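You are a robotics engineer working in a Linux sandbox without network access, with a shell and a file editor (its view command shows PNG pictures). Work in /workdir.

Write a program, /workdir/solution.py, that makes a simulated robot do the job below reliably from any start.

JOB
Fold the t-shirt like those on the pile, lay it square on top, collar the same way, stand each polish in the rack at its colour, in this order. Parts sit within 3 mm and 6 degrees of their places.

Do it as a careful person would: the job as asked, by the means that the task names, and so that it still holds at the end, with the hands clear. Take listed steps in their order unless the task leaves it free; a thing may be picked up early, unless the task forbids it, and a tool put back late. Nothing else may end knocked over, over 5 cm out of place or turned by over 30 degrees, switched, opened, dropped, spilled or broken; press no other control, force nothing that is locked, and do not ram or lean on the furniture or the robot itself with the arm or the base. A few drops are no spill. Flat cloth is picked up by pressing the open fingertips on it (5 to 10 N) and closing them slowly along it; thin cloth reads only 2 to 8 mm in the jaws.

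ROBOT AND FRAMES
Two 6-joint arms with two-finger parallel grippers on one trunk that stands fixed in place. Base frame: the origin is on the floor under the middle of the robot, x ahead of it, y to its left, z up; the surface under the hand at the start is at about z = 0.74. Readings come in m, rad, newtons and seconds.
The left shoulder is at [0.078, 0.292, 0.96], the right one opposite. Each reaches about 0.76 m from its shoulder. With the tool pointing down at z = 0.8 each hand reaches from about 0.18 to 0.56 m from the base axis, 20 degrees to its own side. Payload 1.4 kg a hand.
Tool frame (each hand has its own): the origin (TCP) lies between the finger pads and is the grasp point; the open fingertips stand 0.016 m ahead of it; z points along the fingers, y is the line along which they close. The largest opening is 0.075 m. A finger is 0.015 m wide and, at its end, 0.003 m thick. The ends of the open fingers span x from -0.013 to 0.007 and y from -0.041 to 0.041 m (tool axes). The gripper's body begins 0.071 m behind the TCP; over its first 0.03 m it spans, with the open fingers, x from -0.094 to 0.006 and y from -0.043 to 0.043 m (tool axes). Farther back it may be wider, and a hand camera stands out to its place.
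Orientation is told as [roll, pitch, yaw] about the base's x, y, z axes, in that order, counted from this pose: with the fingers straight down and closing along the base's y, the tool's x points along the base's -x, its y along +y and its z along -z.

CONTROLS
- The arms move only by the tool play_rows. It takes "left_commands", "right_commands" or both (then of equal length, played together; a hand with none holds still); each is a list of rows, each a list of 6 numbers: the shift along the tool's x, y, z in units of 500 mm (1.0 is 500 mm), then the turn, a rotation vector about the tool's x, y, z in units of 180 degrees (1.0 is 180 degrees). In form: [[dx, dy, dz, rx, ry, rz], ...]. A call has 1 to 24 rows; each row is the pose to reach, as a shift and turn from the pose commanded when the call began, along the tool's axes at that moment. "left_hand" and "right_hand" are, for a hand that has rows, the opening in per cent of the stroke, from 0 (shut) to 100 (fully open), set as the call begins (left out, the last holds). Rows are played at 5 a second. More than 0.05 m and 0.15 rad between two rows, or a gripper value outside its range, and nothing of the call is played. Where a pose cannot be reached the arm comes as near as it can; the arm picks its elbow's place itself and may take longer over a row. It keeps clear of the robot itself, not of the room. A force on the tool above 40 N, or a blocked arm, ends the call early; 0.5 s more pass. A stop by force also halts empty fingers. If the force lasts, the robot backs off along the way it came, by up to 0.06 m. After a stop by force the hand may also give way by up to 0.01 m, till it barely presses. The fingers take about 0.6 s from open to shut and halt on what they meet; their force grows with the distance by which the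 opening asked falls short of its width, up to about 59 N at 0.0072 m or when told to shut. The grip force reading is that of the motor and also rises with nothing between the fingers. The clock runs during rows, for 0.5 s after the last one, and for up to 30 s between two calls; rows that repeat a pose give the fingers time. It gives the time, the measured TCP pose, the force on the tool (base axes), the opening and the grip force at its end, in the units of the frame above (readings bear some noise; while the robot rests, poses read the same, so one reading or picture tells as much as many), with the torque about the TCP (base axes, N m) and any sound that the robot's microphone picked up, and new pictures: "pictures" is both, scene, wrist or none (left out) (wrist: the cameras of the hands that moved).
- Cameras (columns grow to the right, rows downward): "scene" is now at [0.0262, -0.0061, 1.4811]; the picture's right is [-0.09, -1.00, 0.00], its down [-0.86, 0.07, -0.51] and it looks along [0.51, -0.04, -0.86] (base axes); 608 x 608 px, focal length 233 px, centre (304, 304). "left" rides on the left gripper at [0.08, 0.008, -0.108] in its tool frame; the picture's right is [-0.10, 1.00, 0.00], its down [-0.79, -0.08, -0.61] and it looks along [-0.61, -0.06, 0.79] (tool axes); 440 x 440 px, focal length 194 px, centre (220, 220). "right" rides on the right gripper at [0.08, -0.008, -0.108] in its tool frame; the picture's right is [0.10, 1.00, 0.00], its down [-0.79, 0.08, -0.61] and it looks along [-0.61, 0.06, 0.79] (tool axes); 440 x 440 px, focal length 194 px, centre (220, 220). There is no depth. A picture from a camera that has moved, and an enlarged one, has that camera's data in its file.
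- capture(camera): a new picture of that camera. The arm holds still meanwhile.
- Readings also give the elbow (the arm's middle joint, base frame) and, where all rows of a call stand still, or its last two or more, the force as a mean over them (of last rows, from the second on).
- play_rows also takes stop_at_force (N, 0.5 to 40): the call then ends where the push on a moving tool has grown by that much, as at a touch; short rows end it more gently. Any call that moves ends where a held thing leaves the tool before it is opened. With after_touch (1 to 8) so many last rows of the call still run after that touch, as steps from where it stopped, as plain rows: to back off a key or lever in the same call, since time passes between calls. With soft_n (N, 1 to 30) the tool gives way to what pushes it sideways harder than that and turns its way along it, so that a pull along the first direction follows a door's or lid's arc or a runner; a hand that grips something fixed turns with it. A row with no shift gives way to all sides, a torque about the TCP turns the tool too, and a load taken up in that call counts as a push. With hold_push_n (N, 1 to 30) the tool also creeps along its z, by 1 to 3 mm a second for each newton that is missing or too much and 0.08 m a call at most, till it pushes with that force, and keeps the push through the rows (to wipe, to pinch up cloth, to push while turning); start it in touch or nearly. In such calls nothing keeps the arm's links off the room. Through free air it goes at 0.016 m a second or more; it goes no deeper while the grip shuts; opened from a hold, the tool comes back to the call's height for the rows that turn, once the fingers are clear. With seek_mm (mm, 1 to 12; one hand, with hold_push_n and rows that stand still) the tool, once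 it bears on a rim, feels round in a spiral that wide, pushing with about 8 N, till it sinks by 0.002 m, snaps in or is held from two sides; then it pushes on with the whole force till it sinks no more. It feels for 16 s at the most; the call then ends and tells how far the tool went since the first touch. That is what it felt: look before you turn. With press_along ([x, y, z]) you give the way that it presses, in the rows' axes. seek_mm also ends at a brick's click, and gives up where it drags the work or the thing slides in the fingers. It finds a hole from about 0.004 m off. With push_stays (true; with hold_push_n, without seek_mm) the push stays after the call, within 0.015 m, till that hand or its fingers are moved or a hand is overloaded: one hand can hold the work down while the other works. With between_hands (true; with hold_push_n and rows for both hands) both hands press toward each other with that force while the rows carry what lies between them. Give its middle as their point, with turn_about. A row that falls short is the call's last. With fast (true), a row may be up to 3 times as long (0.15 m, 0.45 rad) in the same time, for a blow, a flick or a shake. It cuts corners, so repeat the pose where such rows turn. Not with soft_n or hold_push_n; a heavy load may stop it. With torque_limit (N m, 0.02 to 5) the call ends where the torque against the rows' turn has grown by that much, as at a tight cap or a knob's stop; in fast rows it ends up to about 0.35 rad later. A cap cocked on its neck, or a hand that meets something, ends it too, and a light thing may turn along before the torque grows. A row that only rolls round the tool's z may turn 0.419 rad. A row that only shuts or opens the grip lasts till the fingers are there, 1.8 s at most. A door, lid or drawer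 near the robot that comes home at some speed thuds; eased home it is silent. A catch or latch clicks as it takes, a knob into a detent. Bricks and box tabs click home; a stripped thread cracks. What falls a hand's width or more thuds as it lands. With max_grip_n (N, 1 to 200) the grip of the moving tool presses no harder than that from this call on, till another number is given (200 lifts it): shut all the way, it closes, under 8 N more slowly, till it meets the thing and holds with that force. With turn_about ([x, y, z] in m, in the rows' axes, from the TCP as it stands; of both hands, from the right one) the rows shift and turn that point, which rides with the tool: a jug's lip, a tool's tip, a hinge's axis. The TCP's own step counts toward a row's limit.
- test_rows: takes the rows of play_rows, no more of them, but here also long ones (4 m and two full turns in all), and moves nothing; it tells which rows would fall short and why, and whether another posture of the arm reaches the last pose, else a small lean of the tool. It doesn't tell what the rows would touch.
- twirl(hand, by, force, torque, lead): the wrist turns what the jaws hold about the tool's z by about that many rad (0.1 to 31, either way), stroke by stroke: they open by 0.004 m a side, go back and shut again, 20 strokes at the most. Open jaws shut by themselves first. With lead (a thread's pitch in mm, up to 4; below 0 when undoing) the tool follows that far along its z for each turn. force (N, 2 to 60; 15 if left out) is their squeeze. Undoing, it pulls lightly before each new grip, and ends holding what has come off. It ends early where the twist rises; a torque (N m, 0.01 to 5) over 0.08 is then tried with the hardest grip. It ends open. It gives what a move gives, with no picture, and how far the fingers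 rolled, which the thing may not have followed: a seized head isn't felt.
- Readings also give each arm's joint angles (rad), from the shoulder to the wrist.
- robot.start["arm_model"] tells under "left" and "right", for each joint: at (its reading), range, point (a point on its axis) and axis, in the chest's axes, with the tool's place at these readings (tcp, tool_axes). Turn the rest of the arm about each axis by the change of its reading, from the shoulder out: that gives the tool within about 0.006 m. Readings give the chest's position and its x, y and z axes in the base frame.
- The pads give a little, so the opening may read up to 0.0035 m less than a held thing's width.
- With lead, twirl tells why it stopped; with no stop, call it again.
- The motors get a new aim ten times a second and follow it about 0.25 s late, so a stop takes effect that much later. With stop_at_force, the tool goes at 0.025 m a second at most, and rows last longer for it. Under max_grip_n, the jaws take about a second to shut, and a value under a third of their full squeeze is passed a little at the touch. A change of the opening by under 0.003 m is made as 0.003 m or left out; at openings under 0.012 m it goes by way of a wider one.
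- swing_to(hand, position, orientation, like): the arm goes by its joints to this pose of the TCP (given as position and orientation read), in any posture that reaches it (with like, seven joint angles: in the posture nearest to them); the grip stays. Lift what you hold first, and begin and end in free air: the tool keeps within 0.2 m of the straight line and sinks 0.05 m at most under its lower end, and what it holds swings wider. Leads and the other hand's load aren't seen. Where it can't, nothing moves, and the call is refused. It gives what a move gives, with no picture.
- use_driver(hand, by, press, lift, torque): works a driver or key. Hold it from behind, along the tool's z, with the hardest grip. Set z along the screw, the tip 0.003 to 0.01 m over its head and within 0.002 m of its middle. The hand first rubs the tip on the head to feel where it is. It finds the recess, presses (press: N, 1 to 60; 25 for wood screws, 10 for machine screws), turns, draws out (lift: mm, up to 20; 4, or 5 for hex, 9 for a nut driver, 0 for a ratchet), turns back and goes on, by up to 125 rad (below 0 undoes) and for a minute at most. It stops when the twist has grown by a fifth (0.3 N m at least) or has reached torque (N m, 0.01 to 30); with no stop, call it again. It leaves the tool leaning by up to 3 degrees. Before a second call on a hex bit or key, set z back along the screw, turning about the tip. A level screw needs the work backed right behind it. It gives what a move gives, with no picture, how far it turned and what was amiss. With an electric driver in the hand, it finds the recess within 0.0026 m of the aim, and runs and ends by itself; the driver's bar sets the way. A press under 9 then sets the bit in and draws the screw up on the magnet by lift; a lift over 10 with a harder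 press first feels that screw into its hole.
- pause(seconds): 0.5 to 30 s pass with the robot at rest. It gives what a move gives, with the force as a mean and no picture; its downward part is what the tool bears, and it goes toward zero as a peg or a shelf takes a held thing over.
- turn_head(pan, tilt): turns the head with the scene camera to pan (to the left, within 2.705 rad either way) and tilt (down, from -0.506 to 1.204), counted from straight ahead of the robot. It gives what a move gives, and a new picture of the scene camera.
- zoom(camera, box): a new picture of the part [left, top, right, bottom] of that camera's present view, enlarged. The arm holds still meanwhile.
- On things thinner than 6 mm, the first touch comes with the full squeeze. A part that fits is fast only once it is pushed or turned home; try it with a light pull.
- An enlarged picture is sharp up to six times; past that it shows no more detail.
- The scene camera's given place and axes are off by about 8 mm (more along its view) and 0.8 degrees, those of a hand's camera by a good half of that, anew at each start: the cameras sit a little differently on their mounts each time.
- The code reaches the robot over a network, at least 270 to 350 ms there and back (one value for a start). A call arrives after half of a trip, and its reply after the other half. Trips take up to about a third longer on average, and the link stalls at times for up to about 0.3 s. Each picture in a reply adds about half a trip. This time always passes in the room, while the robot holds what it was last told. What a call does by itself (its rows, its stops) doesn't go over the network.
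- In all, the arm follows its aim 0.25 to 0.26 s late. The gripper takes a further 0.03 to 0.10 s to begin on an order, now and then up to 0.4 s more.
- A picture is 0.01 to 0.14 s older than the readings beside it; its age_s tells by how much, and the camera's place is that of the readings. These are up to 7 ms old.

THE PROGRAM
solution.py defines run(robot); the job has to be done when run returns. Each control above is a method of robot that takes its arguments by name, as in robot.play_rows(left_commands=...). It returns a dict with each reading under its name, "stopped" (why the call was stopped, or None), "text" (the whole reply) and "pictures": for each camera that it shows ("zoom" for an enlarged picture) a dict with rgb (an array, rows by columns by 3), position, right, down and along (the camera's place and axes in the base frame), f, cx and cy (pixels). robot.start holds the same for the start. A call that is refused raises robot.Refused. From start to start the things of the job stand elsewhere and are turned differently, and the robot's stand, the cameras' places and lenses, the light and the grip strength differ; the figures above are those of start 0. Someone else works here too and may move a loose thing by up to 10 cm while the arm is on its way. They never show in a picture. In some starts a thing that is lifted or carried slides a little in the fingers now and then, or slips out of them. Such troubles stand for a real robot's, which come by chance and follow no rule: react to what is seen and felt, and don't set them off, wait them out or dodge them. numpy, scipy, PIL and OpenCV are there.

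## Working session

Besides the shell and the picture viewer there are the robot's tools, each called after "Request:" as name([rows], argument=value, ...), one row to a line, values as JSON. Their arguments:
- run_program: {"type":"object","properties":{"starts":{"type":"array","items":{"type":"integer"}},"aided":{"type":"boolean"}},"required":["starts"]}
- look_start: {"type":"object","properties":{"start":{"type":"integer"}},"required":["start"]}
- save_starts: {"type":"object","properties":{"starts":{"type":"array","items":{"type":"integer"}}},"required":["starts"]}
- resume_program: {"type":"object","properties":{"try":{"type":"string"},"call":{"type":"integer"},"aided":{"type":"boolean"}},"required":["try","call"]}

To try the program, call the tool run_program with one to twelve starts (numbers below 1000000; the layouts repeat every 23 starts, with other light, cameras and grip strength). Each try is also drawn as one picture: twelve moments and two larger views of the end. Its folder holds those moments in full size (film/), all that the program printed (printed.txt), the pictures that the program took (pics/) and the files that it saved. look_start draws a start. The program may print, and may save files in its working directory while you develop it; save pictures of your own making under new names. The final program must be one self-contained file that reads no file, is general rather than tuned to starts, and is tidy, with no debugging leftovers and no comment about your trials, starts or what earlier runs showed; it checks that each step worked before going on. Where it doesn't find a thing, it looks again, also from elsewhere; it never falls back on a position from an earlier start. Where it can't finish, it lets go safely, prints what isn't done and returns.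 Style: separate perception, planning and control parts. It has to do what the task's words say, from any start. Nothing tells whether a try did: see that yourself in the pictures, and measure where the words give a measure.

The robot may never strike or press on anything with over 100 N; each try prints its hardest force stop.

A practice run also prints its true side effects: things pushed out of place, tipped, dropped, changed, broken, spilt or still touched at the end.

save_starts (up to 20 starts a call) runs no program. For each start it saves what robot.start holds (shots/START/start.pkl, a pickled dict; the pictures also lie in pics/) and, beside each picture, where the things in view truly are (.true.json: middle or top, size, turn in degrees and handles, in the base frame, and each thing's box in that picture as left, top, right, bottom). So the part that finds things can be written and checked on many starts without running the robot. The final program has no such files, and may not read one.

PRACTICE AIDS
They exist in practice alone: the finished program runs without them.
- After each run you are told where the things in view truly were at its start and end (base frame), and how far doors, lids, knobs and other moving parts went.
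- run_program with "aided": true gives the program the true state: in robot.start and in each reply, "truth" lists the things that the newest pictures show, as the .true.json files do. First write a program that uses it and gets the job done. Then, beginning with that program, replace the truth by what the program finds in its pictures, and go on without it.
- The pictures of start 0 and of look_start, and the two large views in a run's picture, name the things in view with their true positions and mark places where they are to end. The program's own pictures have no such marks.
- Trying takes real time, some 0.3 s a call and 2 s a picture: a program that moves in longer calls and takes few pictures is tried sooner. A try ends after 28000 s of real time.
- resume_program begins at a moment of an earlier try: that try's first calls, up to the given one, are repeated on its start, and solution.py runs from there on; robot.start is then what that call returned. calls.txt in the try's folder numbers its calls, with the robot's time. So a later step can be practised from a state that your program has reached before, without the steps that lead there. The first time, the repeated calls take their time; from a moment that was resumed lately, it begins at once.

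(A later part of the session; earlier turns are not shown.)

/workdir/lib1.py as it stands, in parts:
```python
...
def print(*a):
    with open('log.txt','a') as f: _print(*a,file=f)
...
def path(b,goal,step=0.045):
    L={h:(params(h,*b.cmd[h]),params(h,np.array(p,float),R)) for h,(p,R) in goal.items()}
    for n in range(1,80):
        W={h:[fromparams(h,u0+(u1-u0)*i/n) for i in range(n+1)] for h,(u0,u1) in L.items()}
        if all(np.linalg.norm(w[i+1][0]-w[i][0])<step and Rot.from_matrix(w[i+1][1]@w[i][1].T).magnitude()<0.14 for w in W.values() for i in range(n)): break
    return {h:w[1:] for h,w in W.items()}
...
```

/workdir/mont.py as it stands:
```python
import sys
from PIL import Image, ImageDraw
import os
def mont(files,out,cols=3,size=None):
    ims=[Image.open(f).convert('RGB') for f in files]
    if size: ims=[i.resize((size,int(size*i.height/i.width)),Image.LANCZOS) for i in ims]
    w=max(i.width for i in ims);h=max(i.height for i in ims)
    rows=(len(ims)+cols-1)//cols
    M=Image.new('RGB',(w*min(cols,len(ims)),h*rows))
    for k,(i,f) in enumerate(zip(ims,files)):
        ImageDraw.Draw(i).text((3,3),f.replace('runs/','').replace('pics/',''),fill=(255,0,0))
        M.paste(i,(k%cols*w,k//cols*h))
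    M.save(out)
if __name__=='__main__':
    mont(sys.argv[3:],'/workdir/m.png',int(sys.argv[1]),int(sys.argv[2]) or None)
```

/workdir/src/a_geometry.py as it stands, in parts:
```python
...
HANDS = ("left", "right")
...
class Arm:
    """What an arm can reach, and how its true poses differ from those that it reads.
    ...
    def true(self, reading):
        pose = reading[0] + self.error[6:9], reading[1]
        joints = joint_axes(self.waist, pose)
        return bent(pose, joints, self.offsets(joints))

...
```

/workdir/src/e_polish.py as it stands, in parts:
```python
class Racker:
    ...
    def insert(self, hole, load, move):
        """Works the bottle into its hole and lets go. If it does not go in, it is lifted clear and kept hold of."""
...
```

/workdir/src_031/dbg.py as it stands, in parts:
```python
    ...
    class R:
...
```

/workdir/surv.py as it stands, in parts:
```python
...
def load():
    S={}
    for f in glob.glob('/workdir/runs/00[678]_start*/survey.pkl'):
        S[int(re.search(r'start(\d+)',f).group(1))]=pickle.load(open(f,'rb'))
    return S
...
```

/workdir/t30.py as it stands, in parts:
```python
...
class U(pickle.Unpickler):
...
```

Request:
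run_program(starts=[2,3,6,12,13,15,16,18,19,20,22,5], aided=true)

```text
start 2: the program ran to its end; ended at 617 s after 281 calls; force stops 0; side effects: none; picture: runs/034_start2/film.png
truly, at the start (base frame, m): green t-shirt middle [0.524, -0.14, 0.742], its own corners (two of the hem, then the upper outer ends) [[0.264, 0.042, 0.742], [0.264, -0.322, 0.743], [0.651, -0.414, 0.743], [0.651, 0.134, 0.743]], the middle of its top edge [0.748, -0.14, 0.742], 100% lying open; party rack middle [0.618, 0.291, 0.75], turned 122.0 degrees; party polish middle [0.403, 0.13, 0.766], turned -125.0 degrees; party polish middle [0.461, 0.252, 0.766], turned -101.0 degrees; party polish middle [0.411, 0.31, 0.766], turned 132.0 degrees; party polish middle [0.454, 0.127, 0.766], turned 166.0 degrees; party polish middle [0.298, 0.149, 0.766], turned 95.0 degrees
truly, at the end (base frame, m): green t-shirt middle [0.419, -0.55, 0.795], its own corners (two of the hem, then the upper outer ends) [[0.514, -0.528, 0.785], [0.523, -0.602, 0.783], [0.447, -0.51, 0.782], [0.459, -0.577, 0.796]], the middle of its top edge [0.54, -0.573, 0.778], 28% lying open; party rack middle [0.609, 0.292, 0.75], turned 121.0 degrees; party polish middle [0.607, 0.233, 0.776], turned -115.0 degrees; party polish middle [0.582, 0.276, 0.776], turned -87.0 degrees; party polish middle [0.557, 0.318, 0.776], turned 142.0 degrees; party polish middle [0.64, 0.281, 0.776], turned -172.0 degrees; party polish middle [0.614, 0.324, 0.776], turned 147.0 degrees; folded green t-shirt middle [0.418, -0.561, 0.771], turned -96.0 degrees; folded green t-shirt middle [0.42, -0.565, 0.75], turned -97.0 degrees
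Done: getting ready.
Done: making room for the shirt.
Done: folding the shirt onto the pile.
Done: leaving the pile in its place.
Done: standing the polishes in the rack.

start 3: the program ran to its end; ended at 598 s after 272 calls; force stops 0; side effects: none; picture: runs/034_start3/film.png
truly, at the start (base frame, m): green t-shirt middle [0.524, -0.19, 0.742], its own corners (two of the hem, then the upper outer ends) [[0.264, -0.008, 0.742], [0.264, -0.372, 0.743], [0.651, -0.464, 0.743], [0.651, 0.084, 0.743]], the middle of its top edge [0.748, -0.19, 0.742], 100% lying open; party rack middle [0.646, 0.189, 0.75], turned -76.0 degrees; party polish middle [0.464, 0.069, 0.766], turned 118.0 degrees; party polish middle [0.522, 0.242, 0.766], turned 92.0 degrees; party polish middle [0.411, 0.251, 0.766], turned 106.0 degrees; party polish middle [0.507, 0.193, 0.766], turned -79.0 degrees; party polish middle [0.322, 0.105, 0.766], turned -50.0 degrees
truly, at the end (base frame, m): green t-shirt middle [0.445, -0.589, 0.794], its own corners (two of the hem, then the upper outer ends) [[0.534, -0.565, 0.783], [0.54, -0.625, 0.783], [0.495, -0.559, 0.782], [0.449, -0.623, 0.793]], the middle of its top edge [0.572, -0.6, 0.781], 29% lying open; party rack middle [0.629, 0.194, 0.75], turned -76.0 degrees; party polish middle [0.647, 0.25, 0.776], turned 142.0 degrees; party polish middle [0.659, 0.201, 0.776], turned 21.0 degrees; party polish middle [0.671, 0.153, 0.776], turned 93.0 degrees; party polish middle [0.602, 0.213, 0.776], turned -74.0 degrees; party polish middle [0.614, 0.165, 0.776], turned -5.0 degrees; folded green t-shirt middle [0.454, -0.596, 0.771], turned -97.0 degrees; folded green t-shirt middle [0.456, -0.605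, 0.75], turned -99.0 degrees
Done: getting ready.
Done: making room for the shirt.
Done: folding the shirt onto the pile.
Done: leaving the pile in its place.
Done: standing the polishes in the rack.

start 6: the program ran to its end; ended at 617 s after 285 calls; force stops 0; side effects: none; picture: runs/034_start6/film.png
truly, at the start (base frame, m): green t-shirt middle [0.474, -0.14, 0.742], its own corners (two of the hem, then the upper outer ends) [[0.214, 0.042, 0.742], [0.214, -0.322, 0.743], [0.601, -0.415, 0.743], [0.601, 0.134, 0.743]], the middle of its top edge [0.698, -0.14, 0.742], 100% lying open; party rack middle [0.658, 0.25, 0.75], turned -2.0 degrees; party polish middle [0.483, 0.172, 0.766], turned 52.0 degrees; party polish middle [0.375, 0.39, 0.766], turned -83.0 degrees; party polish middle [0.322, 0.253, 0.766], turned 37.0 degrees; party polish middle [0.446, 0.102, 0.766], turned 98.0 degrees; party polish middle [0.302, 0.154, 0.766], turned -87.0 degrees
truly, at the end (base frame, m): green t-shirt middle [0.402, -0.562, 0.794], its own corners (two of the hem, then the upper outer ends) [[0.534, -0.56, 0.782], [0.472, -0.584, 0.783], [0.411, -0.537, 0.783], [0.414, -0.606, 0.802]], the middle of its top edge [0.522, -0.606, 0.782], 29% lying open; party rack middle [0.643, 0.254, 0.75], turned -1.0 degrees; party polish middle [0.593, 0.285, 0.776], turned 69.0 degrees; party polish middle [0.642, 0.285, 0.776], turned -102.0 degrees; party polish middle [0.693, 0.284, 0.776], turned 95.0 degrees; party polish middle [0.617, 0.233, 0.776], turned 120.0 degrees; party polish middle [0.667, 0.232, 0.776], turned -61.0 degrees; folded green t-shirt middle [0.406, -0.561, 0.771], turned -111.0 degrees; folded green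 t-shirt middle [0.411, -0.561, 0.75], turned -111.0 degrees
Done: getting ready.
Done: making room for the shirt.
Done: folding the shirt onto the pile.
Done: leaving the pile in its place.
Done: standing the polishes in the rack.

start 12: the program ran to its end; ended at 560 s after 256 calls; force stops 0; side effects: none; picture: runs/034_start12/film.png
truly, at the start (base frame, m): green t-shirt middle [0.474, -0.14, 0.742], its own corners (two of the hem, then the upper outer ends) [[0.214, 0.042, 0.742], [0.214, -0.322, 0.743], [0.601, -0.415, 0.743], [0.601, 0.134, 0.743]], the middle of its top edge [0.698, -0.14, 0.742], 100% lying open; party rack middle [0.578, 0.24, 0.75], turned -70.0 degrees; party polish middle [0.351, 0.175, 0.766], turned -170.0 degrees; party polish middle [0.365, 0.271, 0.766], turned -148.0 degrees; party polish middle [0.305, 0.34, 0.766], turned 134.0 degrees; party polish middle [0.303, 0.128, 0.766], turned 121.0 degrees; party polish middle [0.313, 0.225, 0.766], turned -105.0 degrees
truly, at the end (base frame, m): green t-shirt middle [0.409, -0.557, 0.795], its own corners (two of the hem, then the upper outer ends) [[0.522, -0.523, 0.783], [0.504, -0.586, 0.783], [0.439, -0.518, 0.782], [0.402, -0.572, 0.804]], the middle of its top edge [0.533, -0.561, 0.778], 27% lying open; party rack middle [0.568, 0.241, 0.75], turned -69.0 degrees; party polish middle [0.579, 0.299, 0.776], turned -146.0 degrees; party polish middle [0.597, 0.252, 0.776], turned -147.0 degrees; party polish middle [0.614, 0.206, 0.776], turned 79.0 degrees; party polish middle [0.539, 0.257, 0.776], turned 160.0 degrees; party polish middle [0.557, 0.211, 0.776], turned -88.0 degrees; folded green t-shirt middle [0.408, -0.559,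 0.771], turned -90.0 degrees; folded green t-shirt middle [0.412, -0.559, 0.75], turned -90.0 degrees
Done: getting ready.
Done: making room for the shirt.
Done: folding the shirt onto the pile.
Done: leaving the pile in its place.
Done: standing the polishes in the rack.

start 13: the program ran to its end; ended at 779 s after 356 calls; force stops 0; side effects: none; picture: runs/034_start13/film.png
truly, at the start (base frame, m): green t-shirt middle [0.524, -0.09, 0.742], its own corners (two of the hem, then the upper outer ends) [[0.264, 0.092, 0.742], [0.264, -0.272, 0.743], [0.651, -0.365, 0.743], [0.651, 0.184, 0.743]], the middle of its top edge [0.748, -0.09, 0.742], 100% lying open; party rack middle [0.623, 0.299, 0.75], turned -89.0 degrees; party polish middle [0.451, 0.164, 0.766], turned -11.0 degrees; party polish middle [0.374, 0.321, 0.766], turned -5.0 degrees; party polish middle [0.273, 0.249, 0.766], turned -89.0 degrees; party polish middle [0.504, 0.214, 0.766], turned -139.0 degrees; party polish middle [0.379, 0.194, 0.766], turned -70.0 degrees
truly, at the end (base frame, m): green t-shirt middle [0.443, -0.475, 0.795], its own corners (two of the hem, then the upper outer ends) [[0.552, -0.435, 0.783], [0.546, -0.503, 0.783], [0.445, -0.437, 0.782], [0.496, -0.501, 0.79]], the middle of its top edge [0.566, -0.487, 0.783], 28% lying open; party rack middle [0.61, 0.299, 0.75], turned -89.0 degrees; party polish middle [0.639, 0.35, 0.776], turned 12.0 degrees; party polish middle [0.641, 0.3, 0.776], turned -8.0 degrees; party polish middle [0.642, 0.25, 0.776], turned -15.0 degrees; party polish middle [0.589, 0.324, 0.776], turned -126.0 degrees; party polish middle [0.59, 0.274, 0.776], turned -54.0 degrees; folded green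 t-shirt middle [0.451, -0.482, 0.771], turned -92.0 degrees; folded green t-shirt middle [0.464, -0.482, 0.75], turned -91.0 degrees
Done: getting ready.
Done: making room for the shirt.
Done: folding the shirt onto the pile.
Done: leaving the pile in its place.
Done: standing the polishes in the rack.

start 15: the program ran to its end; ended at 552 s after 257 calls; force stops 0; side effects: none; picture: runs/034_start15/film.png
truly, at the start (base frame, m): green t-shirt middle [0.474, -0.14, 0.742], its own corners (two of the hem, then the upper outer ends) [[0.214, 0.042, 0.742], [0.214, -0.322, 0.743], [0.601, -0.415, 0.743], [0.601, 0.134, 0.743]], the middle of its top edge [0.698, -0.14, 0.742], 100% lying open; party rack middle [0.579, 0.227, 0.75], turned -97.0 degrees; party polish middle [0.422, 0.255, 0.766], turned 177.0 degrees; party polish middle [0.442, 0.306, 0.766], turned -138.0 degrees; party polish middle [0.339, 0.347, 0.766], turned -35.0 degrees; party polish middle [0.438, 0.191, 0.766], turned 56.0 degrees; party polish middle [0.345, 0.108, 0.766], turned -134.0 degrees
truly, at the end (base frame, m): green t-shirt middle [0.398, -0.538, 0.794], its own corners (two of the hem, then the upper outer ends) [[0.515, -0.521, 0.783], [0.49, -0.581, 0.783], [0.427, -0.502, 0.782], [0.414, -0.54, 0.792]], the middle of its top edge [0.517, -0.569, 0.782], 29% lying open; party rack middle [0.568, 0.23, 0.75], turned -99.0 degrees; party polish middle [0.606, 0.274, 0.776], turned 149.0 degrees; party polish middle [0.599, 0.225, 0.776], turned -148.0 degrees; party polish middle [0.591, 0.176, 0.776], turned -57.0 degrees; party polish middle [0.552, 0.258, 0.776], turned 68.0 degrees; party polish middle [0.544, 0.208, 0.776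], turned -109.0 degrees; folded green t-shirt middle [0.4, -0.535, 0.771], turned -102.0 degrees; folded green t-shirt middle [0.403, -0.539, 0.75], turned -105.0 degrees
Done: getting ready.
Done: making room for the shirt.
Done: folding the shirt onto the pile.
Done: leaving the pile in its place.
Done: standing the polishes in the rack.

start 16: the program ran to its end; ended at 560 s after 260 calls; force stops 0; side effects: none; picture: runs/034_start16/film.png
truly, at the start (base frame, m): green t-shirt middle [0.474, -0.14, 0.742], its own corners (two of the hem, then the upper outer ends) [[0.214, 0.042, 0.742], [0.214, -0.322, 0.743], [0.601, -0.415, 0.743], [0.601, 0.134, 0.743]], the middle of its top edge [0.698, -0.14, 0.742], 100% lying open; party rack middle [0.557, 0.229, 0.75], turned -89.0 degrees; party polish middle [0.344, 0.099, 0.766], turned -64.0 degrees; party polish middle [0.629, 0.341, 0.766], turned -146.0 degrees; party polish middle [0.326, 0.246, 0.766], turned -90.0 degrees; party polish middle [0.413, 0.127, 0.766], turned -31.0 degrees; party polish middle [0.425, 0.259, 0.766], turned 57.0 degrees
truly, at the end (base frame, m): green t-shirt middle [0.407, -0.518, 0.796], its own corners (two of the hem, then the upper outer ends) [[0.527, -0.518, 0.783], [0.492, -0.58, 0.783], [0.435, -0.475, 0.782], [0.431, -0.564, 0.804]], the middle of its top edge [0.516, -0.57, 0.787], 26% lying open; party rack middle [0.545, 0.23, 0.75], turned -89.0 degrees; party polish middle [0.576, 0.28, 0.776], turned -34.0 degrees; party polish middle [0.576, 0.231, 0.776], turned -157.0 degrees; party polish middle [0.577, 0.181, 0.776], turned -89.0 degrees; party polish middle [0.523, 0.255, 0.776], turned -11.0 degrees; party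 polish middle [0.524, 0.205, 0.776], turned 52.0 degrees; folded green t-shirt middle [0.405, -0.526, 0.771], turned -105.0 degrees; folded green t-shirt middle [0.418, -0.537, 0.75], turned -105.0 degrees
Done: getting ready.
Done: making room for the shirt.
Done: folding the shirt onto the pile.
Done: leaving the pile in its place.
Done: standing the polishes in the rack.

start 18: the program ran to its end; ended at 558 s after 263 calls; force stops 0; side effects: none; picture: runs/034_start18/film.png
truly, at the start (base frame, m): green t-shirt middle [0.474, -0.14, 0.742], its own corners (two of the hem, then the upper outer ends) [[0.214, 0.042, 0.742], [0.214, -0.322, 0.743], [0.601, -0.415, 0.743], [0.601, 0.134, 0.743]], the middle of its top edge [0.698, -0.14, 0.742], 100% lying open; party rack middle [0.579, 0.25, 0.75], turned 78.0 degrees; party polish middle [0.429, 0.138, 0.766], turned -58.0 degrees; party polish middle [0.435, 0.305, 0.766], turned 103.0 degrees; party polish middle [0.476, 0.39, 0.766], turned -174.0 degrees; party polish middle [0.459, 0.222, 0.766], turned -100.0 degrees; party polish middle [0.346, 0.136, 0.766], turned 132.0 degrees
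truly, at the end (base frame, m): green t-shirt middle [0.412, -0.528, 0.797], its own corners (two of the hem, then the upper outer ends) [[0.472, -0.5, 0.786], [0.524, -0.615, 0.783], [0.427, -0.521, 0.782], [0.453, -0.552, 0.795]], the middle of its top edge [0.526, -0.537, 0.785], 27% lying open; party rack middle [0.571, 0.252, 0.75], turned 78.0 degrees; party polish middle [0.531, 0.21, 0.776], turned -46.0 degrees; party polish middle [0.54, 0.259, 0.776], turned 96.0 degrees; party polish middle [0.551, 0.308, 0.776], turned 173.0 degrees; party polish middle [0.587, 0.224, 0.776], turned -98.0 degrees; party polish middle [0.596, 0.273, 0.776], turned 158.0 degrees; folded green t-shirt middle [0.419, -0.54, 0.771], turned -90.0 degrees; folded green t-shirt middle [0.422, -0.54, 0.75], turned -91.0 degrees
Done: getting ready.
Done: making room for the shirt.
Done: folding the shirt onto the pile.
Done: leaving the pile in its place.
Done: standing the polishes in the rack.

start 19: the program ran to its end; ended at 545 s after 250 calls; force stops 1, the hardest at 40 N; side effects: none; picture: runs/034_start19/film.png
truly, at the start (base frame, m): green t-shirt middle [0.524, -0.14, 0.742], its own corners (two of the hem, then the upper outer ends) [[0.264, 0.042, 0.742], [0.264, -0.322, 0.743], [0.651, -0.414, 0.743], [0.651, 0.134, 0.743]], the middle of its top edge [0.748, -0.14, 0.742], 100% lying open; party rack middle [0.645, 0.303, 0.75], turned 45.0 degrees; party polish middle [0.511, 0.095, 0.766], turned -128.0 degrees; party polish middle [0.496, 0.308, 0.766], turned 140.0 degrees; party polish middle [0.505, 0.374, 0.766], turned 141.0 degrees; party polish middle [0.403, 0.178, 0.766], turned -70.0 degrees; party polish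 middle [0.405, 0.322, 0.766], turned 109.0 degrees
truly, at the end (base frame, m): green t-shirt middle [0.441, -0.527, 0.794], its own corners (two of the hem, then the upper outer ends) [[0.53, -0.471, 0.783], [0.55, -0.547, 0.783], [0.459, -0.473, 0.782], [0.495, -0.542, 0.789]], the middle of its top edge [0.564, -0.532, 0.777], 28% lying open; party rack middle [0.631, 0.303, 0.75], turned 46.0 degrees; party polish middle [0.573, 0.289, 0.776], turned -96.0 degrees; party polish middle [0.608, 0.325, 0.776], turned 143.0 degrees; party polish middle [0.643, 0.36, 0.776], turned 135.0 degrees; party polish middle [0.628, 0.271, 0.776], turned -52.0 degrees; party polish middle [0.663, 0.306, 0.776], turned 107.0 degrees; folded green t-shirt middle [0.44, -0.531, 0.771], turned -83.0 degrees; folded green t-shirt middle [0.447, -0.527, 0.75], turned -83.0 degrees
Done: getting ready.
Done: making room for the shirt.
Done: folding the shirt onto the pile.
Done: leaving the pile in its place.
Done: standing the polishes in the rack.

start 20: the program ran to its end; ended at 547 s after 250 calls; force stops 0; side effects: none; picture: runs/034_start20/film.png
truly, at the start (base frame, m): green t-shirt middle [0.474, -0.14, 0.742], its own corners (two of the hem, then the upper outer ends) [[0.214, 0.042, 0.742], [0.214, -0.322, 0.743], [0.601, -0.415, 0.743], [0.601, 0.134, 0.743]], the middle of its top edge [0.698, -0.14, 0.742], 100% lying open; party rack middle [0.663, 0.247, 0.75], turned -161.0 degrees; party polish middle [0.471, 0.17, 0.766], turned -73.0 degrees; party polish middle [0.527, 0.367, 0.766], turned 64.0 degrees; party polish middle [0.447, 0.334, 0.766], turned 60.0 degrees; party polish middle [0.36, 0.215, 0.766], turned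 11.0 degrees; party polish middle [0.259, 0.102, 0.766], turned 85.0 degrees
truly, at the end (base frame, m): green t-shirt middle [0.398, -0.54, 0.796], its own corners (two of the hem, then the upper outer ends) [[0.518, -0.503, 0.783], [0.495, -0.539, 0.783], [0.414, -0.507, 0.782], [0.427, -0.577, 0.804]], the middle of its top edge [0.52, -0.55, 0.787], 26% lying open; party rack middle [0.647, 0.25, 0.75], turned -162.0 degrees; party polish middle [0.705, 0.236, 0.776], turned -61.0 degrees; party polish middle [0.657, 0.221, 0.776], turned 50.0 degrees; party polish middle [0.608, 0.206, 0.776], turned 47.0 degrees; party polish middle [0.664, 0.278, 0.776], turned 25.0 degrees; party polish middle [0.617, 0.263, 0.776], turned 142.0 degrees; folded green t-shirt middle [0.412, -0.546, 0.771], turned -88.0 degrees; folded green t-shirt middle [0.417, -0.543, 0.75], turned -89.0 degrees
Done: getting ready.
Done: making room for the shirt.
Done: folding the shirt onto the pile.
Done: leaving the pile in its place.
Done: standing the polishes in the rack.

start 22: the program ran to its end; ended at 565 s after 258 calls; force stops 0; side effects: none; picture: runs/034_start22/film.png
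truly, at the start (base frame, m): green t-shirt middle [0.474, -0.14, 0.742], its own corners (two of the hem, then the upper outer ends) [[0.214, 0.042, 0.742], [0.214, -0.322, 0.743], [0.601, -0.414, 0.743], [0.601, 0.134, 0.743]], the middle of its top edge [0.698, -0.14, 0.742], 100% lying open; party rack middle [0.689, 0.252, 0.75], turned 78.0 degrees; party polish middle [0.376, 0.147, 0.766], turned -157.0 degrees; party polish middle [0.434, 0.32, 0.766], turned -172.0 degrees; party polish middle [0.265, 0.225, 0.766], turned -72.0 degrees; party polish middle [0.53, 0.247, 0.766], turned -96.0 degrees; party polish middle [0.465, 0.232, 0.766], turned -165.0 degrees
truly, at the end (base frame, m): green t-shirt middle [0.448, -0.551, 0.795], its own corners (two of the hem, then the upper outer ends) [[0.562, -0.522, 0.783], [0.546, -0.571, 0.783], [0.47, -0.516, 0.782], [0.466, -0.56, 0.805]], the middle of its top edge [0.565, -0.569, 0.792], 28% lying open; party rack middle [0.672, 0.255, 0.75], turned 79.0 degrees; party polish middle [0.633, 0.211, 0.776], turned -119.0 degrees; party polish middle [0.642, 0.261, 0.776], turned -180.0 degrees; party polish middle [0.651, 0.31, 0.776], turned 19.0 degrees; party polish middle [0.689, 0.226, 0.776], turned -94.0 degrees; party polish middle [0.698, 0.275, 0.776], turned -169.0 degrees; folded green t-shirt middle [0.456, -0.555, 0.771], turned -95.0 degrees; folded green t-shirt middle [0.457, -0.561, 0.75], turned -97.0 degrees
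Done: getting ready.
Done: making room for the shirt.
Done: folding the shirt onto the pile.
Done: leaving the pile in its place.
Done: standing the polishes in the rack.

start 5: the program ran to its end; ended at 657 s after 295 calls; force stops 0; side effects: none; picture: runs/034_start5/film.png
truly, at the start (base frame, m): green t-shirt middle [0.474, -0.14, 0.742], its own corners (two of the hem, then the upper outer ends) [[0.214, 0.042, 0.742], [0.214, -0.322, 0.743], [0.601, -0.415, 0.743], [0.601, 0.134, 0.743]], the middle of its top edge [0.698, -0.14, 0.742], 100% lying open; party rack middle [0.706, 0.308, 0.75], turned 113.0 degrees; party polish middle [0.354, 0.146, 0.766], turned -64.0 degrees; party polish middle [0.568, 0.283, 0.766], turned 169.0 degrees; party polish middle [0.23, 0.141, 0.766], turned 128.0 degrees; party polish middle [0.492, 0.351, 0.766], turned 132.0 degrees; party polish middle [0.48, 0.203, 0.766], turned 23.0 degrees
truly, at the end (base frame, m): green t-shirt middle [0.458, -0.58, 0.798], its own corners (two of the hem, then the upper outer ends) [[0.537, -0.577, 0.785], [0.535, -0.645, 0.783], [0.47, -0.625, 0.782], [0.489, -0.614, 0.793]], the middle of its top edge [0.551, -0.631, 0.781], 27% lying open; party rack middle [0.691, 0.31, 0.75], turned 113.0 degrees; party polish middle [0.682, 0.251, 0.776], turned -18.0 degrees; party polish middle [0.663, 0.298, 0.776], turned 172.0 degrees; party polish middle [0.642, 0.344, 0.776], turned -122.0 degrees; party polish middle [0.721, 0.295, 0.776], turned 106.0 degrees; party polish middle [0.7, 0.341, 0.776], turned 58.0 degrees; folded green t-shirt middle [0.448, -0.574, 0.771], turned -118.0 degrees; folded green t-shirt middle [0.447, -0.569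, 0.75], turned -122.0 degrees
Done: getting ready.
Done: making room for the shirt.
Not done: folding the shirt onto the pile (the shirt does not lie neatly on the pile).
Done: leaving the pile in its place.
Done: standing the polishes in the rack.
```

```bash
cd /workdir; cp solution.py sol034.py; cp -r src src_034; python3 mont.py 4 400 runs/034_start{2,12,16,20,3,13,18,22,6,15,19,5}/d_end.png; for s in 2 12 16 20 3 13 18 22 6 15 19 5; do echo "$s $(grep -h '^V ' runs/034_start$s/log.txt) $(grep -h '^NEAT' runs/034_start$s/log.txt) $(grep -h '^LAYERS' runs/034_start$s/log.txt | tr -d "{}':a-zA-Z" | tr '\n' '|')"; grep -h "   rel {" runs/034_start$s/log.txt | sed -n '1p;$p' | cut -c8- | tr -d "',"; done
```

```text
2 V 0 0 NEAT [9. 6.] -0.4 [ 4. 13.]   1.9,  1.58|  3.42,  3.6|
{c: [5 12 13] corners: [[-115 -50 22] [-109 104 26] [112 121 8] [126 -92 15]] neck: [125 6 -6] top: 41 open: 0.28}
{c: [0 11 13] corners: [[-122 -49 23] [-111 104 26] [110 116 4] [118 -98 14]] neck: [123 1 -4] top: 40 open: 0.28}
12 V 3 0 NEAT [15.  1.] 2.3 [ 6. 12.]   2.0,  3.77|  4.54,  3.44|
{c: [6 5 13] corners: [[-101 -69 4] [-99 102 23] [119 104 14] [125 -104 5]] neck: [132 8 -4] top: 47 open: 0.28}
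{c: [1 2 13] corners: [[-107 -68 3] [-100 103 22] [115 -112 6] [119 96 12]] neck: [125 -2 -4] top: 46 open: 0.27}
16 V 6 0 NEAT [ 7. -0.] -1.5 [8. 6.]   1.79,  1.78|  3.65,  3.72|
{c: [4 8 15] corners: [[-101 104 26] [-81 -90 21] [117 108 9] [130 -70 12]] neck: [125 -9 6] top: 44 open: 0.26}
{c: [0 8 14] corners: [[-102 109 25] [-89 -85 20] [116 105 7] [121 -74 7]] neck: [119 -14 5] top: 43 open: 0.26}
20 V 9 0 NEAT [-3.  0.] -1.3 [9. 2.]   1.46,  2.15|  4.4,  3.73|
{c: [-4 5 14] corners: [[-118 -77 34] [-106 102 14] [112 -87 11] [116 99 10]] neck: [118 -6 4] top: 45 open: 0.27}
{c: [-14 6 14] corners: [[-130 -74 33] [-113 105 14] [101 -90 11] [109 96 11]] neck: [108 -8 5] top: 44 open: 0.26}
3 V 1 5 NEAT [6. 6.] 3.7 [ 1. 11.]   2.14,  1.76|  3.64,  3.78|
{c: [-3 5 12] corners: [[-113 110 23] [-109 -77 30] [116 103 15] [123 -101 11]] neck: [121 12 -5] top: 52 open: 0.29}
{c: [-10 6 12] corners: [[-118 114 20] [-117 -75 30] [111 103 15] [114 -102 13]] neck: [118 10 -1] top: 52 open: 0.29}
13 V 4 5 NEAT [1. 2.] -1.8 [9. 8.]   2.0,  2.01|  3.03,  3.63|
{c: [-4 5 13] corners: [[-104 108 25] [-98 -94 2] [107 -103 6] [112 103 24]] neck: [120 -1 -1] top: 48 open: 0.28}
{c: [-8 7 13] corners: [[-113 102 21] [-106 -88 2] [101 -104 6] [103 112 16]] neck: [115 -1 1] top: 45 open: 0.28}
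18 V 7 5 NEAT [-2. 12.] 1.2 [-2. 20.]   1.65,  1.87|  1.75,  3.78|  3.99,  3.78|
{c: [-1 13 16] corners: [[-107 -70 24] [-103 105 11] [102 116 22] [106 -113 4]] neck: [113 7 3] top: 46 open: 0.27}
{c: [-7 12 15] corners: [[-116 -69 22] [-107 106 10] [96 -117 3] [100 113 21]] neck: [107 3 3] top: 46 open: 0.27}
22 V 10 5 NEAT [1. 2.] -0.1 [0. 6.]   2.24,  2.23|  4.17,  3.75|
{c: [-2 4 13] corners: [[-108 104 29] [-91 -95 12] [106 108 21] [111 -93 1]] neck: [114 1 9] top: 41 open: 0.28}
{c: [-8 3 13] corners: [[-111 107 27] [-101 -92 12] [102 -97 1] [104 103 18]] neck: [110 -4 10] top: 40 open: 0.28}
6 V 2 10 NEAT [7. 3.] 0.1 [ 7. 14.]   1.87,  2.18|  4.73,  3.36|
{c: [1 -2 12] corners: [[-104 100 24] [-86 -126 3] [118 105 18] [125 -80 8]] neck: [129 4 -2] top: 37 open: 0.29}
{c: [-3 -2 12] corners: [[-107 103 23] [-95 -124 2] [110 -92 5] [117 101 17]] neck: [124 0 0] top: 37 open: 0.29}
15 V 5 10 NEAT [ 6. -2.] 0.4 [0. 2.]   2.2,  1.68|  4.11,  3.82|
{c: [1 1 12] corners: [[-112 95 29] [-102 -97 27] [109 109 17] [121 -99 6]] neck: [124 1 0] top: 44 open: 0.28}
{c: [-1 -3 12] corners: [[-107 -97 27] [-104 102 26] [111 101 13] [115 -107 5]] neck: [122 -9 0] top: 44 open: 0.29}
19 V 7 5 NEAT [ 8. -2.] 0.8 [-3. 13.]   1.58,  1.97|  3.26,  3.92|
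{c: [3 11 13] corners: [[-111 107 23] [-96 -96 13] [112 117 15] [122 -96 14]] neck: [124 -3 -7] top: 40 open: 0.28}
{c: [1 4 12] corners: [[-110 100 27] [-102 -100 13] [113 113 9] [117 -108 13]] neck: [123 -16 -5] top: 40 open: 0.28}
5 V 11 10 NEAT [16. 21.] 8.3 [-3. 25.]   3.27,  2.16|  2.16,  3.5|  4.02,  3.51|
{c: [10 12 17] corners: [[-108 95 25] [-53 -108 5] [108 123 24] [113 -70 21]] neck: [115 17 0] top: 61 open: 0.26}
{c: [12 -1 16] corners: [[-102 89 25] [-99 -79 12] [103 -94 23] [114 105 15]] neck: [118 -2 -1] top: 60 open: 0.27}
```

View /workdir/m.png

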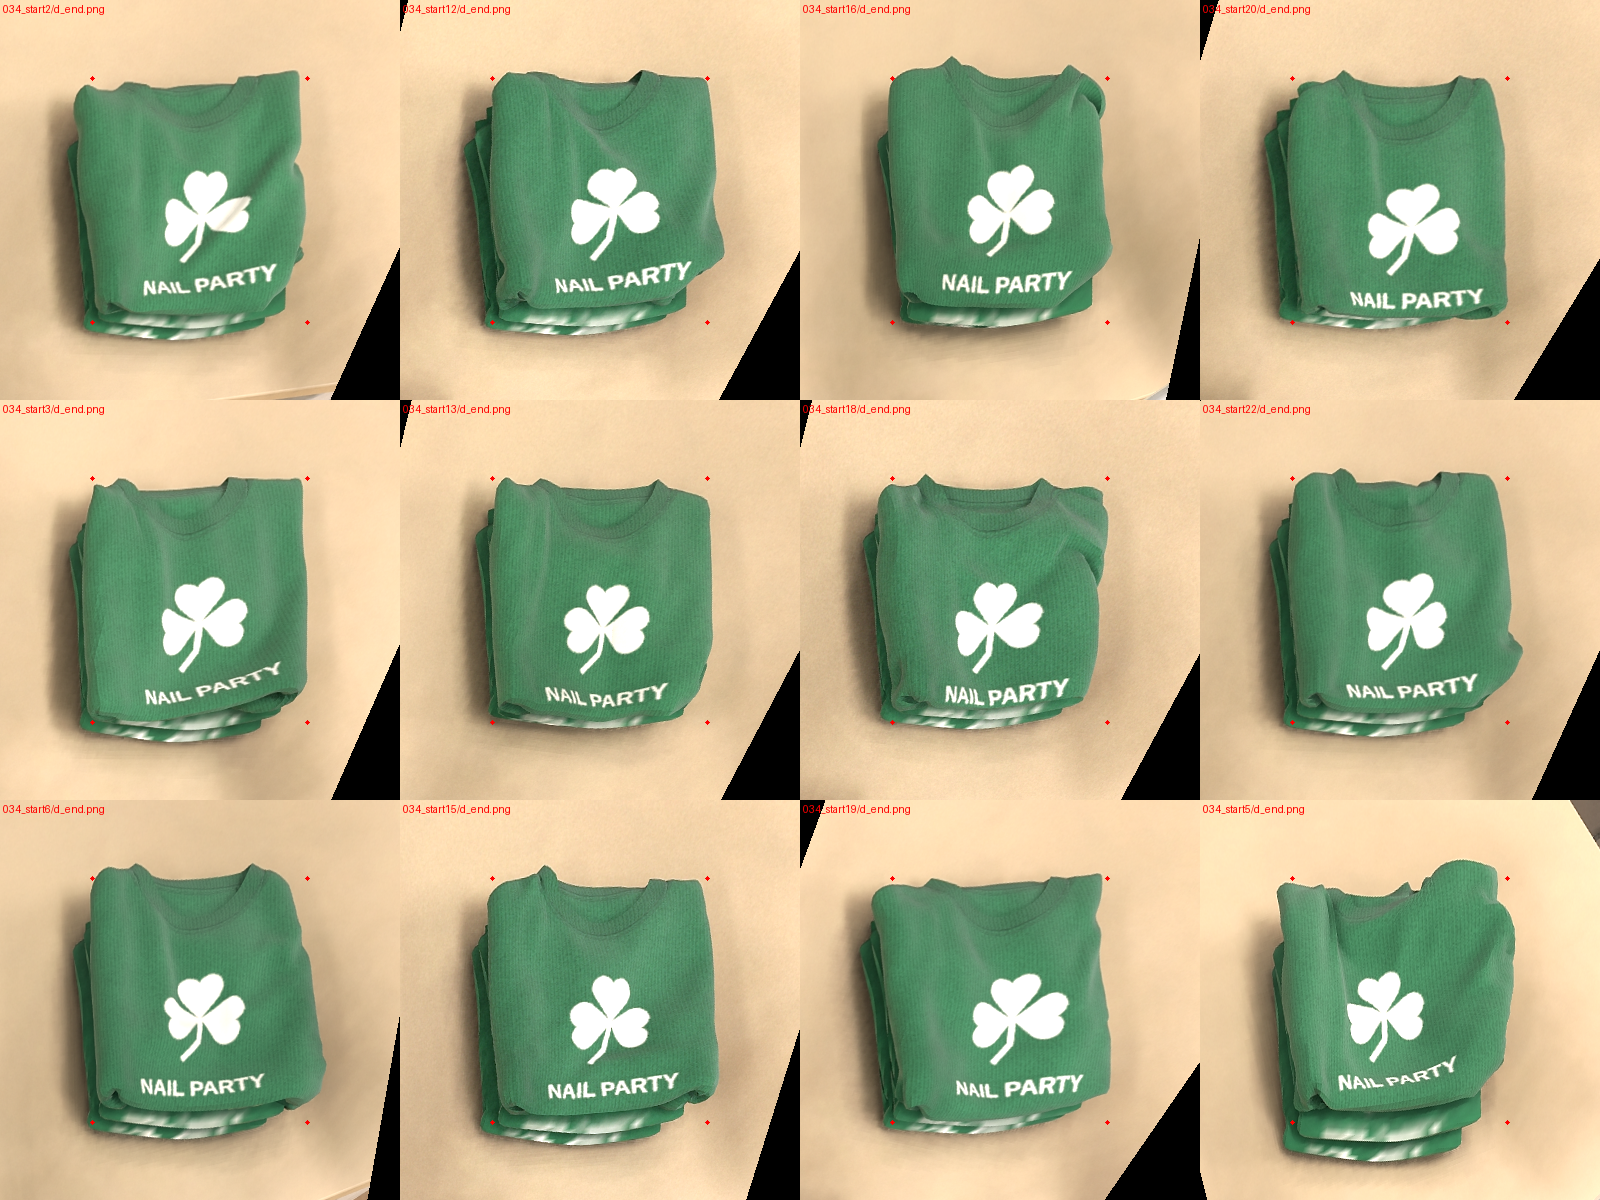

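```bash
cd /workdir; for s in 18 5 15 13; do echo "== $s"; grep -h "^CAL\|^HALF" runs/034_start$s/log.txt | sed -n '1,2p;$p' | cut -c1-170; awk '/^BARE/{n++} n==2{print} /^HANGS/{if(n==2) exit}' runs/034_start$s/log.txt | grep -v " r[0-9]* p \|truth" | cut -c1-150; done; echo; grep -n -B7 -A6 "force" runs/034_start19/log.txt | cut -c1-190 | head -40
```

```text
== 18
CAL left 0.8280254777070064 [-0.2  0.1  0.1 -1.7  0.4 -1.2] [-5.  3. -2. 24. -4.  2.  0. -3. -4. -1.]
CAL right 0.8222384784198976 [-0.1  0.2  0.   2.9 -0.3 -0.3] [ 8. -0.  4. 23.  0. -1. -6. -1. -7.  0.]
HALF F(0.5105,-0.0562,73.1) 0.9976304173469543 0.24107503621752463
BARE 0.0
 274.7 pinch:1478 l7 p [0.424 0.056 0.74 ] err [ 12 -10  19] rot [-2 -3  0] F [-1  0  7] gap 72.5 0 
PRESSED {'left': array([-5.,  3., -4.]), 'right': array([ 1., -0.,  5.])}
 280.8 pinch:1480 l1 p [0.435 0.051 0.739] err [ 23 -15  18] rot [-3 -5 -1] F [0 0 6] gap 3.6 9 
 282.3 pinch:1481 l1 p [0.435 0.051 0.739] err [ 23 -15  18] rot [-3 -5 -1] F [-1  1  6] gap 2.9 55 
 283.5 pinch:1482 l2 p [0.435 0.051 0.739] err [ 23 -15  18] rot [-3 -5 -1] F [-1  0  7] gap 2.9 55 
LAYERS {'left': 1.75, 'right': 3.78}
 285.3 pinch:1475 l2 p [0.431 0.054 0.739] err [ 19 -12  18] rot [-2 -4 -1] F [ 2 -2  6] gap 27.8 0 
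 286.6 pinch:1476 l2 p [0.43  0.056 0.756] err [-1  2 -8] rot [1 1 0] F [ 6 -5 -3] gap 27.8 0 
 288.0 pinch:1477 l3 p [0.422 0.036 0.763] err [ 0  2 -6] rot [0 0 0] F [ 1  0 -1] gap 71.5 0 
 290.4 pinch:1478 l8 p [0.42  0.038 0.741] err [ 18 -14  26] rot [-3 -3  0] F [ 0 -1 10] gap 71.5 0 
PRESSED {'left': array([-3.,  4., -3.])}
 295.6 pinch:1480 l1 p [0.432 0.032 0.741] err [ 30 -19  26] rot [-4 -6 -1] F [ 6 -4  7] gap 10.8 6 
 297.1 pinch:1481 l1 p [0.432 0.033 0.74 ] err [ 30 -19  26] rot [-4 -6 -1] F [ 2 -1  8] gap 7.2 31 
 298.3 pinch:1482 l2 p [0.432 0.033 0.74 ] err [ 30 -19  26] rot [-4 -6 -1] F [ 2 -1  8] gap 7.2 31 
LAYERS {'left': 3.99, 'right': 3.78}
 303.7 lay_down:1493 l23 p [ 0.343 -0.255  1.152] err [-5 -4 -9] rot [ 1  1 -1] F [-4  6 -6] gap 7.0 29 
 305.1 lay_down:1493 l3 p [ 0.343 -0.255  1.152] err [ -5  -4 -10] rot [ 1  1 -1] F [-2  1 -3] gap 7.0 28 
HANGS True {'left': 3.82, 'right': 3.76}
== 5
CAL left 0.7862957937584804 [ 0.5  0.2  0.3  2.8 -2.3 -3.7] [12. 11. -6. 19.  0.  2. -0. -2. -2. -1.]
CAL right 0.7796486090775988 [-0.1  0.1  0.   1.9 -0.8 -1.3] [ 5.  3.  1. 22. -1. -3. -2.  2. -7.  1.]
HALF F(0.5069,-0.0660,71.0) 0.9964766502380371 0.24974260835779438
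BARE 0.0
 287.9 pinch:1478 l7 p [0.424 0.049 0.74 ] err [ 11 -10  20] rot [-2 -2  0] F [-1  0  6] gap 72.2 0 
PRESSED {'left': array([-5.,  4., -4.]), 'right': array([-1., -0.,  2.])}
 293.9 pinch:1480 l1 p [0.433 0.045 0.739] err [ 19 -14  20] rot [-3 -4  0] F [0 1 6] gap 5.0 9 
 295.4 pinch:1481 l1 p [0.432 0.045 0.739] err [ 19 -15  20] rot [-3 -4  0] F [-1  1  5] gap 3.7 50 
 296.7 pinch:1482 l2 p [0.432 0.045 0.739] err [ 19 -15  20] rot [-3 -4  0] F [0 0 6] gap 3.7 50 
LAYERS {'left': 2.16, 'right': 3.5}
 298.2 pinch:1475 l2 p [0.426 0.048 0.74 ] err [ 12 -12  19] rot [-2 -2  0] F [ 1 -1  6] gap 27.6 0 
 299.5 pinch:1476 l2 p [0.423 0.05  0.759] err [-3  2 -6] rot [1 1 0] F [ 2  0 -3] gap 27.9 0 
 301.0 pinch:1477 l3 p [0.421 0.027 0.767] err [-1  0 -2] rot [0 0 0] F [-8  4  0] gap 71.6 0 
 303.4 pinch:1478 l8 p [0.417 0.03  0.74 ] err [ 14 -15  26] rot [-3 -3  0] F [-2  2  9] gap 71.6 0 
PRESSED {'left': array([-5.,  4., -4.])}
 308.8 pinch:1480 l1 p [0.422 0.028 0.739] err [ 19 -18  26] rot [-4 -4  0] F [-3  3  8] gap 9.9 7 
 310.3 pinch:1481 l1 p [0.423 0.028 0.74 ] err [ 19 -18  26] rot [-4 -4  0] F [-1  1  7] gap 7.1 37 
 311.6 pinch:1482 l2 p [0.423 0.028 0.739] err [ 19 -18  26] rot [-4 -4  0] F [-1  0  6] gap 7.1 36 
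LAYERS {'left': 4.02, 'right': 3.51}
 317.1 lay_down:1493 l23 p [ 0.338 -0.256  1.15 ] err [ -2  -2 -12] rot [ 2  1 -1] F [ -5  12 -10] gap 6.8 36 
 318.6 lay_down:1493 l3 p [ 0.34  -0.256  1.149] err [ -1  -3 -13] rot [ 2  1 -1] F [ 2 -3  0] gap 6.8 35 
HANGS True {'left': 3.82, 'right': 3.48}
== 15
CAL left 0.7482369534555712 [ 0.4  0.3  0.2  2.5 -3.   1.5] [12. 11. -2. 23. -1.  2. -5. -1. -7. -0.]
CAL right 0.7726396917148363 [-0.4 -0.1  0.4  2.5  0.7  2.4] [13. -2.  1. 18.  1. -0. -4.  1. -5.  1.]
HALF F(0.5033,-0.0680,71.6) 0.985877513885498 0.24951368352812733
BARE 0.0
 246.2 pinch:1478 l7 p [0.421 0.046 0.742] err [ 13 -11  21] rot [-2 -2  0] F [-1  0  9] gap 72.0 0 
PRESSED {'left': array([-3.,  3., -2.]), 'right': array([-0., -1.,  3.])}
 251.7 pinch:1480 l1 p [0.425 0.044 0.742] err [ 17 -14  22] rot [-3 -3  0] F [-1  1  7] gap 8.0 10 
 252.7 pinch:1481 l1 p [0.426 0.044 0.742] err [ 17 -14  22] rot [-3 -3  0] F [-2  1  7] gap 8.0 10 
 253.9 pinch:1482 l2 p [0.426 0.044 0.742] err [ 17 -14  22] rot [-3 -3  0] F [-2  0  8] gap 8.0 11 
LAYERS {'left': 4.11, 'right': 3.82}
 259.5 lay_down:1493 l23 p [ 0.344 -0.248  1.156] err [-2 -1 -6] rot [ 1  0 -1] F [ 3 -6  4] gap 7.7 8 
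 260.9 lay_down:1493 l3 p [ 0.344 -0.248  1.156] err [-2 -1 -7] rot [ 1  0 -1] F [ 0  0 -1] gap 7.7 8 
HANGS True {'left': 3.88, 'right': 3.6}
== 13
CAL left 0.7649253731343284 [-0.4 -0.1 -0.1 -0.3 -0.8 -1. ] [ 3.  8. -2. 21.  5.  0. -1. -2.  1. -0.]
CAL right 0.7981438515081206 [-0.1 -0.3  0.2  0.1  0.9 -1.8] [ 0. -2. -3. 19. -2. -3. -0. -0. -3.  1.]
HALF F(0.5087,-0.0624,71.8) 0.9946871995925903 0.24887205087081873
BARE 0.0
 420.5 pinch:1478 l7 p [0.427 0.051 0.743] err [ 14 -10  22] rot [-2 -3  0] F [-2  2  8] gap 72.1 0 
PRESSED {'left': array([-2.,  4., -1.]), 'right': array([-5., -3., -1.])}
 426.0 pinch:1480 l1 p [0.44  0.046 0.743] err [ 27 -16  22] rot [-3 -5  0] F [ 2 -2  6] gap 7.5 6 
 427.5 pinch:1481 l1 p [0.44  0.045 0.743] err [ 27 -16  22] rot [-3 -5  0] F [ 1 -1  6] gap 4.9 57 
 428.7 pinch:1482 l2 p [0.44  0.045 0.743] err [ 27 -16  22] rot [-3 -5  0] F [ 1 -1  6] gap 4.9 56 
LAYERS {'left': 3.03, 'right': 3.63}
 434.2 lay_down:1493 l23 p [ 0.35  -0.248  1.155] err [-3 -2 -7] rot [ 1  1 -1] F [-6  9 -8] gap 4.8 56 
 435.6 lay_down:1493 l3 p [ 0.35  -0.248  1.156] err [-3 -1 -6] rot [ 1  0 -1] F [-2  2 -3] gap 4.8 56 
HANGS True {'left': 2.96, 'right': 3.48}
```

```bash
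cd /workdir; cat > t43.py <<'EOF'
import sys,glob,numpy as np,os,re
os.chdir('/tmp'); sys.path.insert(0,'/workdir'); import solution as S
from t30 import U
from scipy.spatial.transform import Rotation as R
for d in sorted(glob.glob('/workdir/runs/03[14]_start*')):
    r=U(open(d+'/record.pkl','rb')).load(); rec=r['record']
    idx=[i for i,x in enumerate(rec) if x[0].startswith('pinch') and len(x[1])==2 and x[3]['left_finger_gap']>0.06 and x[3]['right_finger_gap']>0.06]
    if not idx: continue
    i=idx[0]; tag,aim,err,rep=rec[i]; out=[d[14:17]+'/'+d[23:]]
    for h in S.HANDS[:1]:
        A=S.Arm(h,err[h]); ax=R.from_euler('xyz',rep[h+'_orientation']).as_matrix()@S.TOOL_DOWN; p,ax=A.true((np.array(rep[h+'_position'])+S.TIP*ax[:,2],ax))
        j=next(k for k in range(i+1,len(rec)) if h in rec[k][1] and rec[k][3][h+'_finger_force']>30); rp=rec[j][3]
        a2=R.from_euler('xyz',rp[h+'_orientation']).as_matrix()@S.TOOL_DOWN; p2,a2=A.true((np.array(rp[h+'_position'])+S.TIP*a2[:,2],a2))
        out+=[h,'p',np.round(p,3),'ylevel %.1f tilt %.0f xz %.0f'%(np.degrees(np.arcsin(ax[2,1])),np.degrees(np.arccos(-ax[2,2])),np.degrees(np.arcsin(ax[2,0]))),'F',np.round(rep[h+'_ft_force']),'shut',np.round(1000*(p2-p)),'gap %.1f'%(1000*rp[h+'_finger_gap']),round(rp[h+'_finger_force'])]
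    print(*out)
EOF
python3 t43.py
```

```text
031/0 left p [0.424 0.045 0.743] ylevel -0.8 tilt 19 xz -19 F [-3.  1.  6.] shut [ 9. -5. -0.] gap 6.0 38
031/1 left p [0.42  0.052 0.743] ylevel -0.6 tilt 19 xz -19 F [0. 0. 8.] shut [ 9. -3.  0.] gap 6.5 45
031/10 left p [0.427 0.052 0.741] ylevel -0.6 tilt 19 xz -19 F [ 2. -3.  9.] shut [13. -6.  0.] gap 5.1 48
031/11 left p [0.418 0.042 0.743] ylevel -0.4 tilt 20 xz -20 F [-2.  2.  6.] shut [ 4. -3. -0.] gap 7.8 37
031/14 left p [0.421 0.054 0.742] ylevel -0.4 tilt 19 xz -19 F [-2.  1.  8.] shut [11. -6.  0.] gap 3.4 59
031/17 left p [0.422 0.048 0.744] ylevel -0.4 tilt 19 xz -19 F [-2.  1.  7.] shut [10. -4.  0.] gap 6.2 40
031/21 left p [0.43  0.048 0.746] ylevel -0.5 tilt 20 xz -20 F [-3.  1.  8.] shut [ 7. -3. -0.] gap 5.6 47
031/4 left p [0.413 0.045 0.739] ylevel -1.3 tilt 19 xz -19 F [-1.  0.  8.] shut [ 7. -3. -1.] gap 6.3 40
031/5 left p [0.418 0.042 0.74 ] ylevel -1.1 tilt 19 xz -19 F [-2.  1.  4.] shut [ 4. -2. -1.] gap 6.5 39
031/7 left p [0.417 0.04  0.744] ylevel -0.2 tilt 20 xz -20 F [ 2. -1.  8.] shut [ -84. -289.  409.] gap 6.0 44Traceback (most recent call last):
  File "/workdir/t43.py", line 12, in <module>
    j=next(k for k in range(i+1,len(rec)) if h in rec[k][1] and rec[k][3][h+'_finger_force']>30); rp=rec[j][3]
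StopIteration
```

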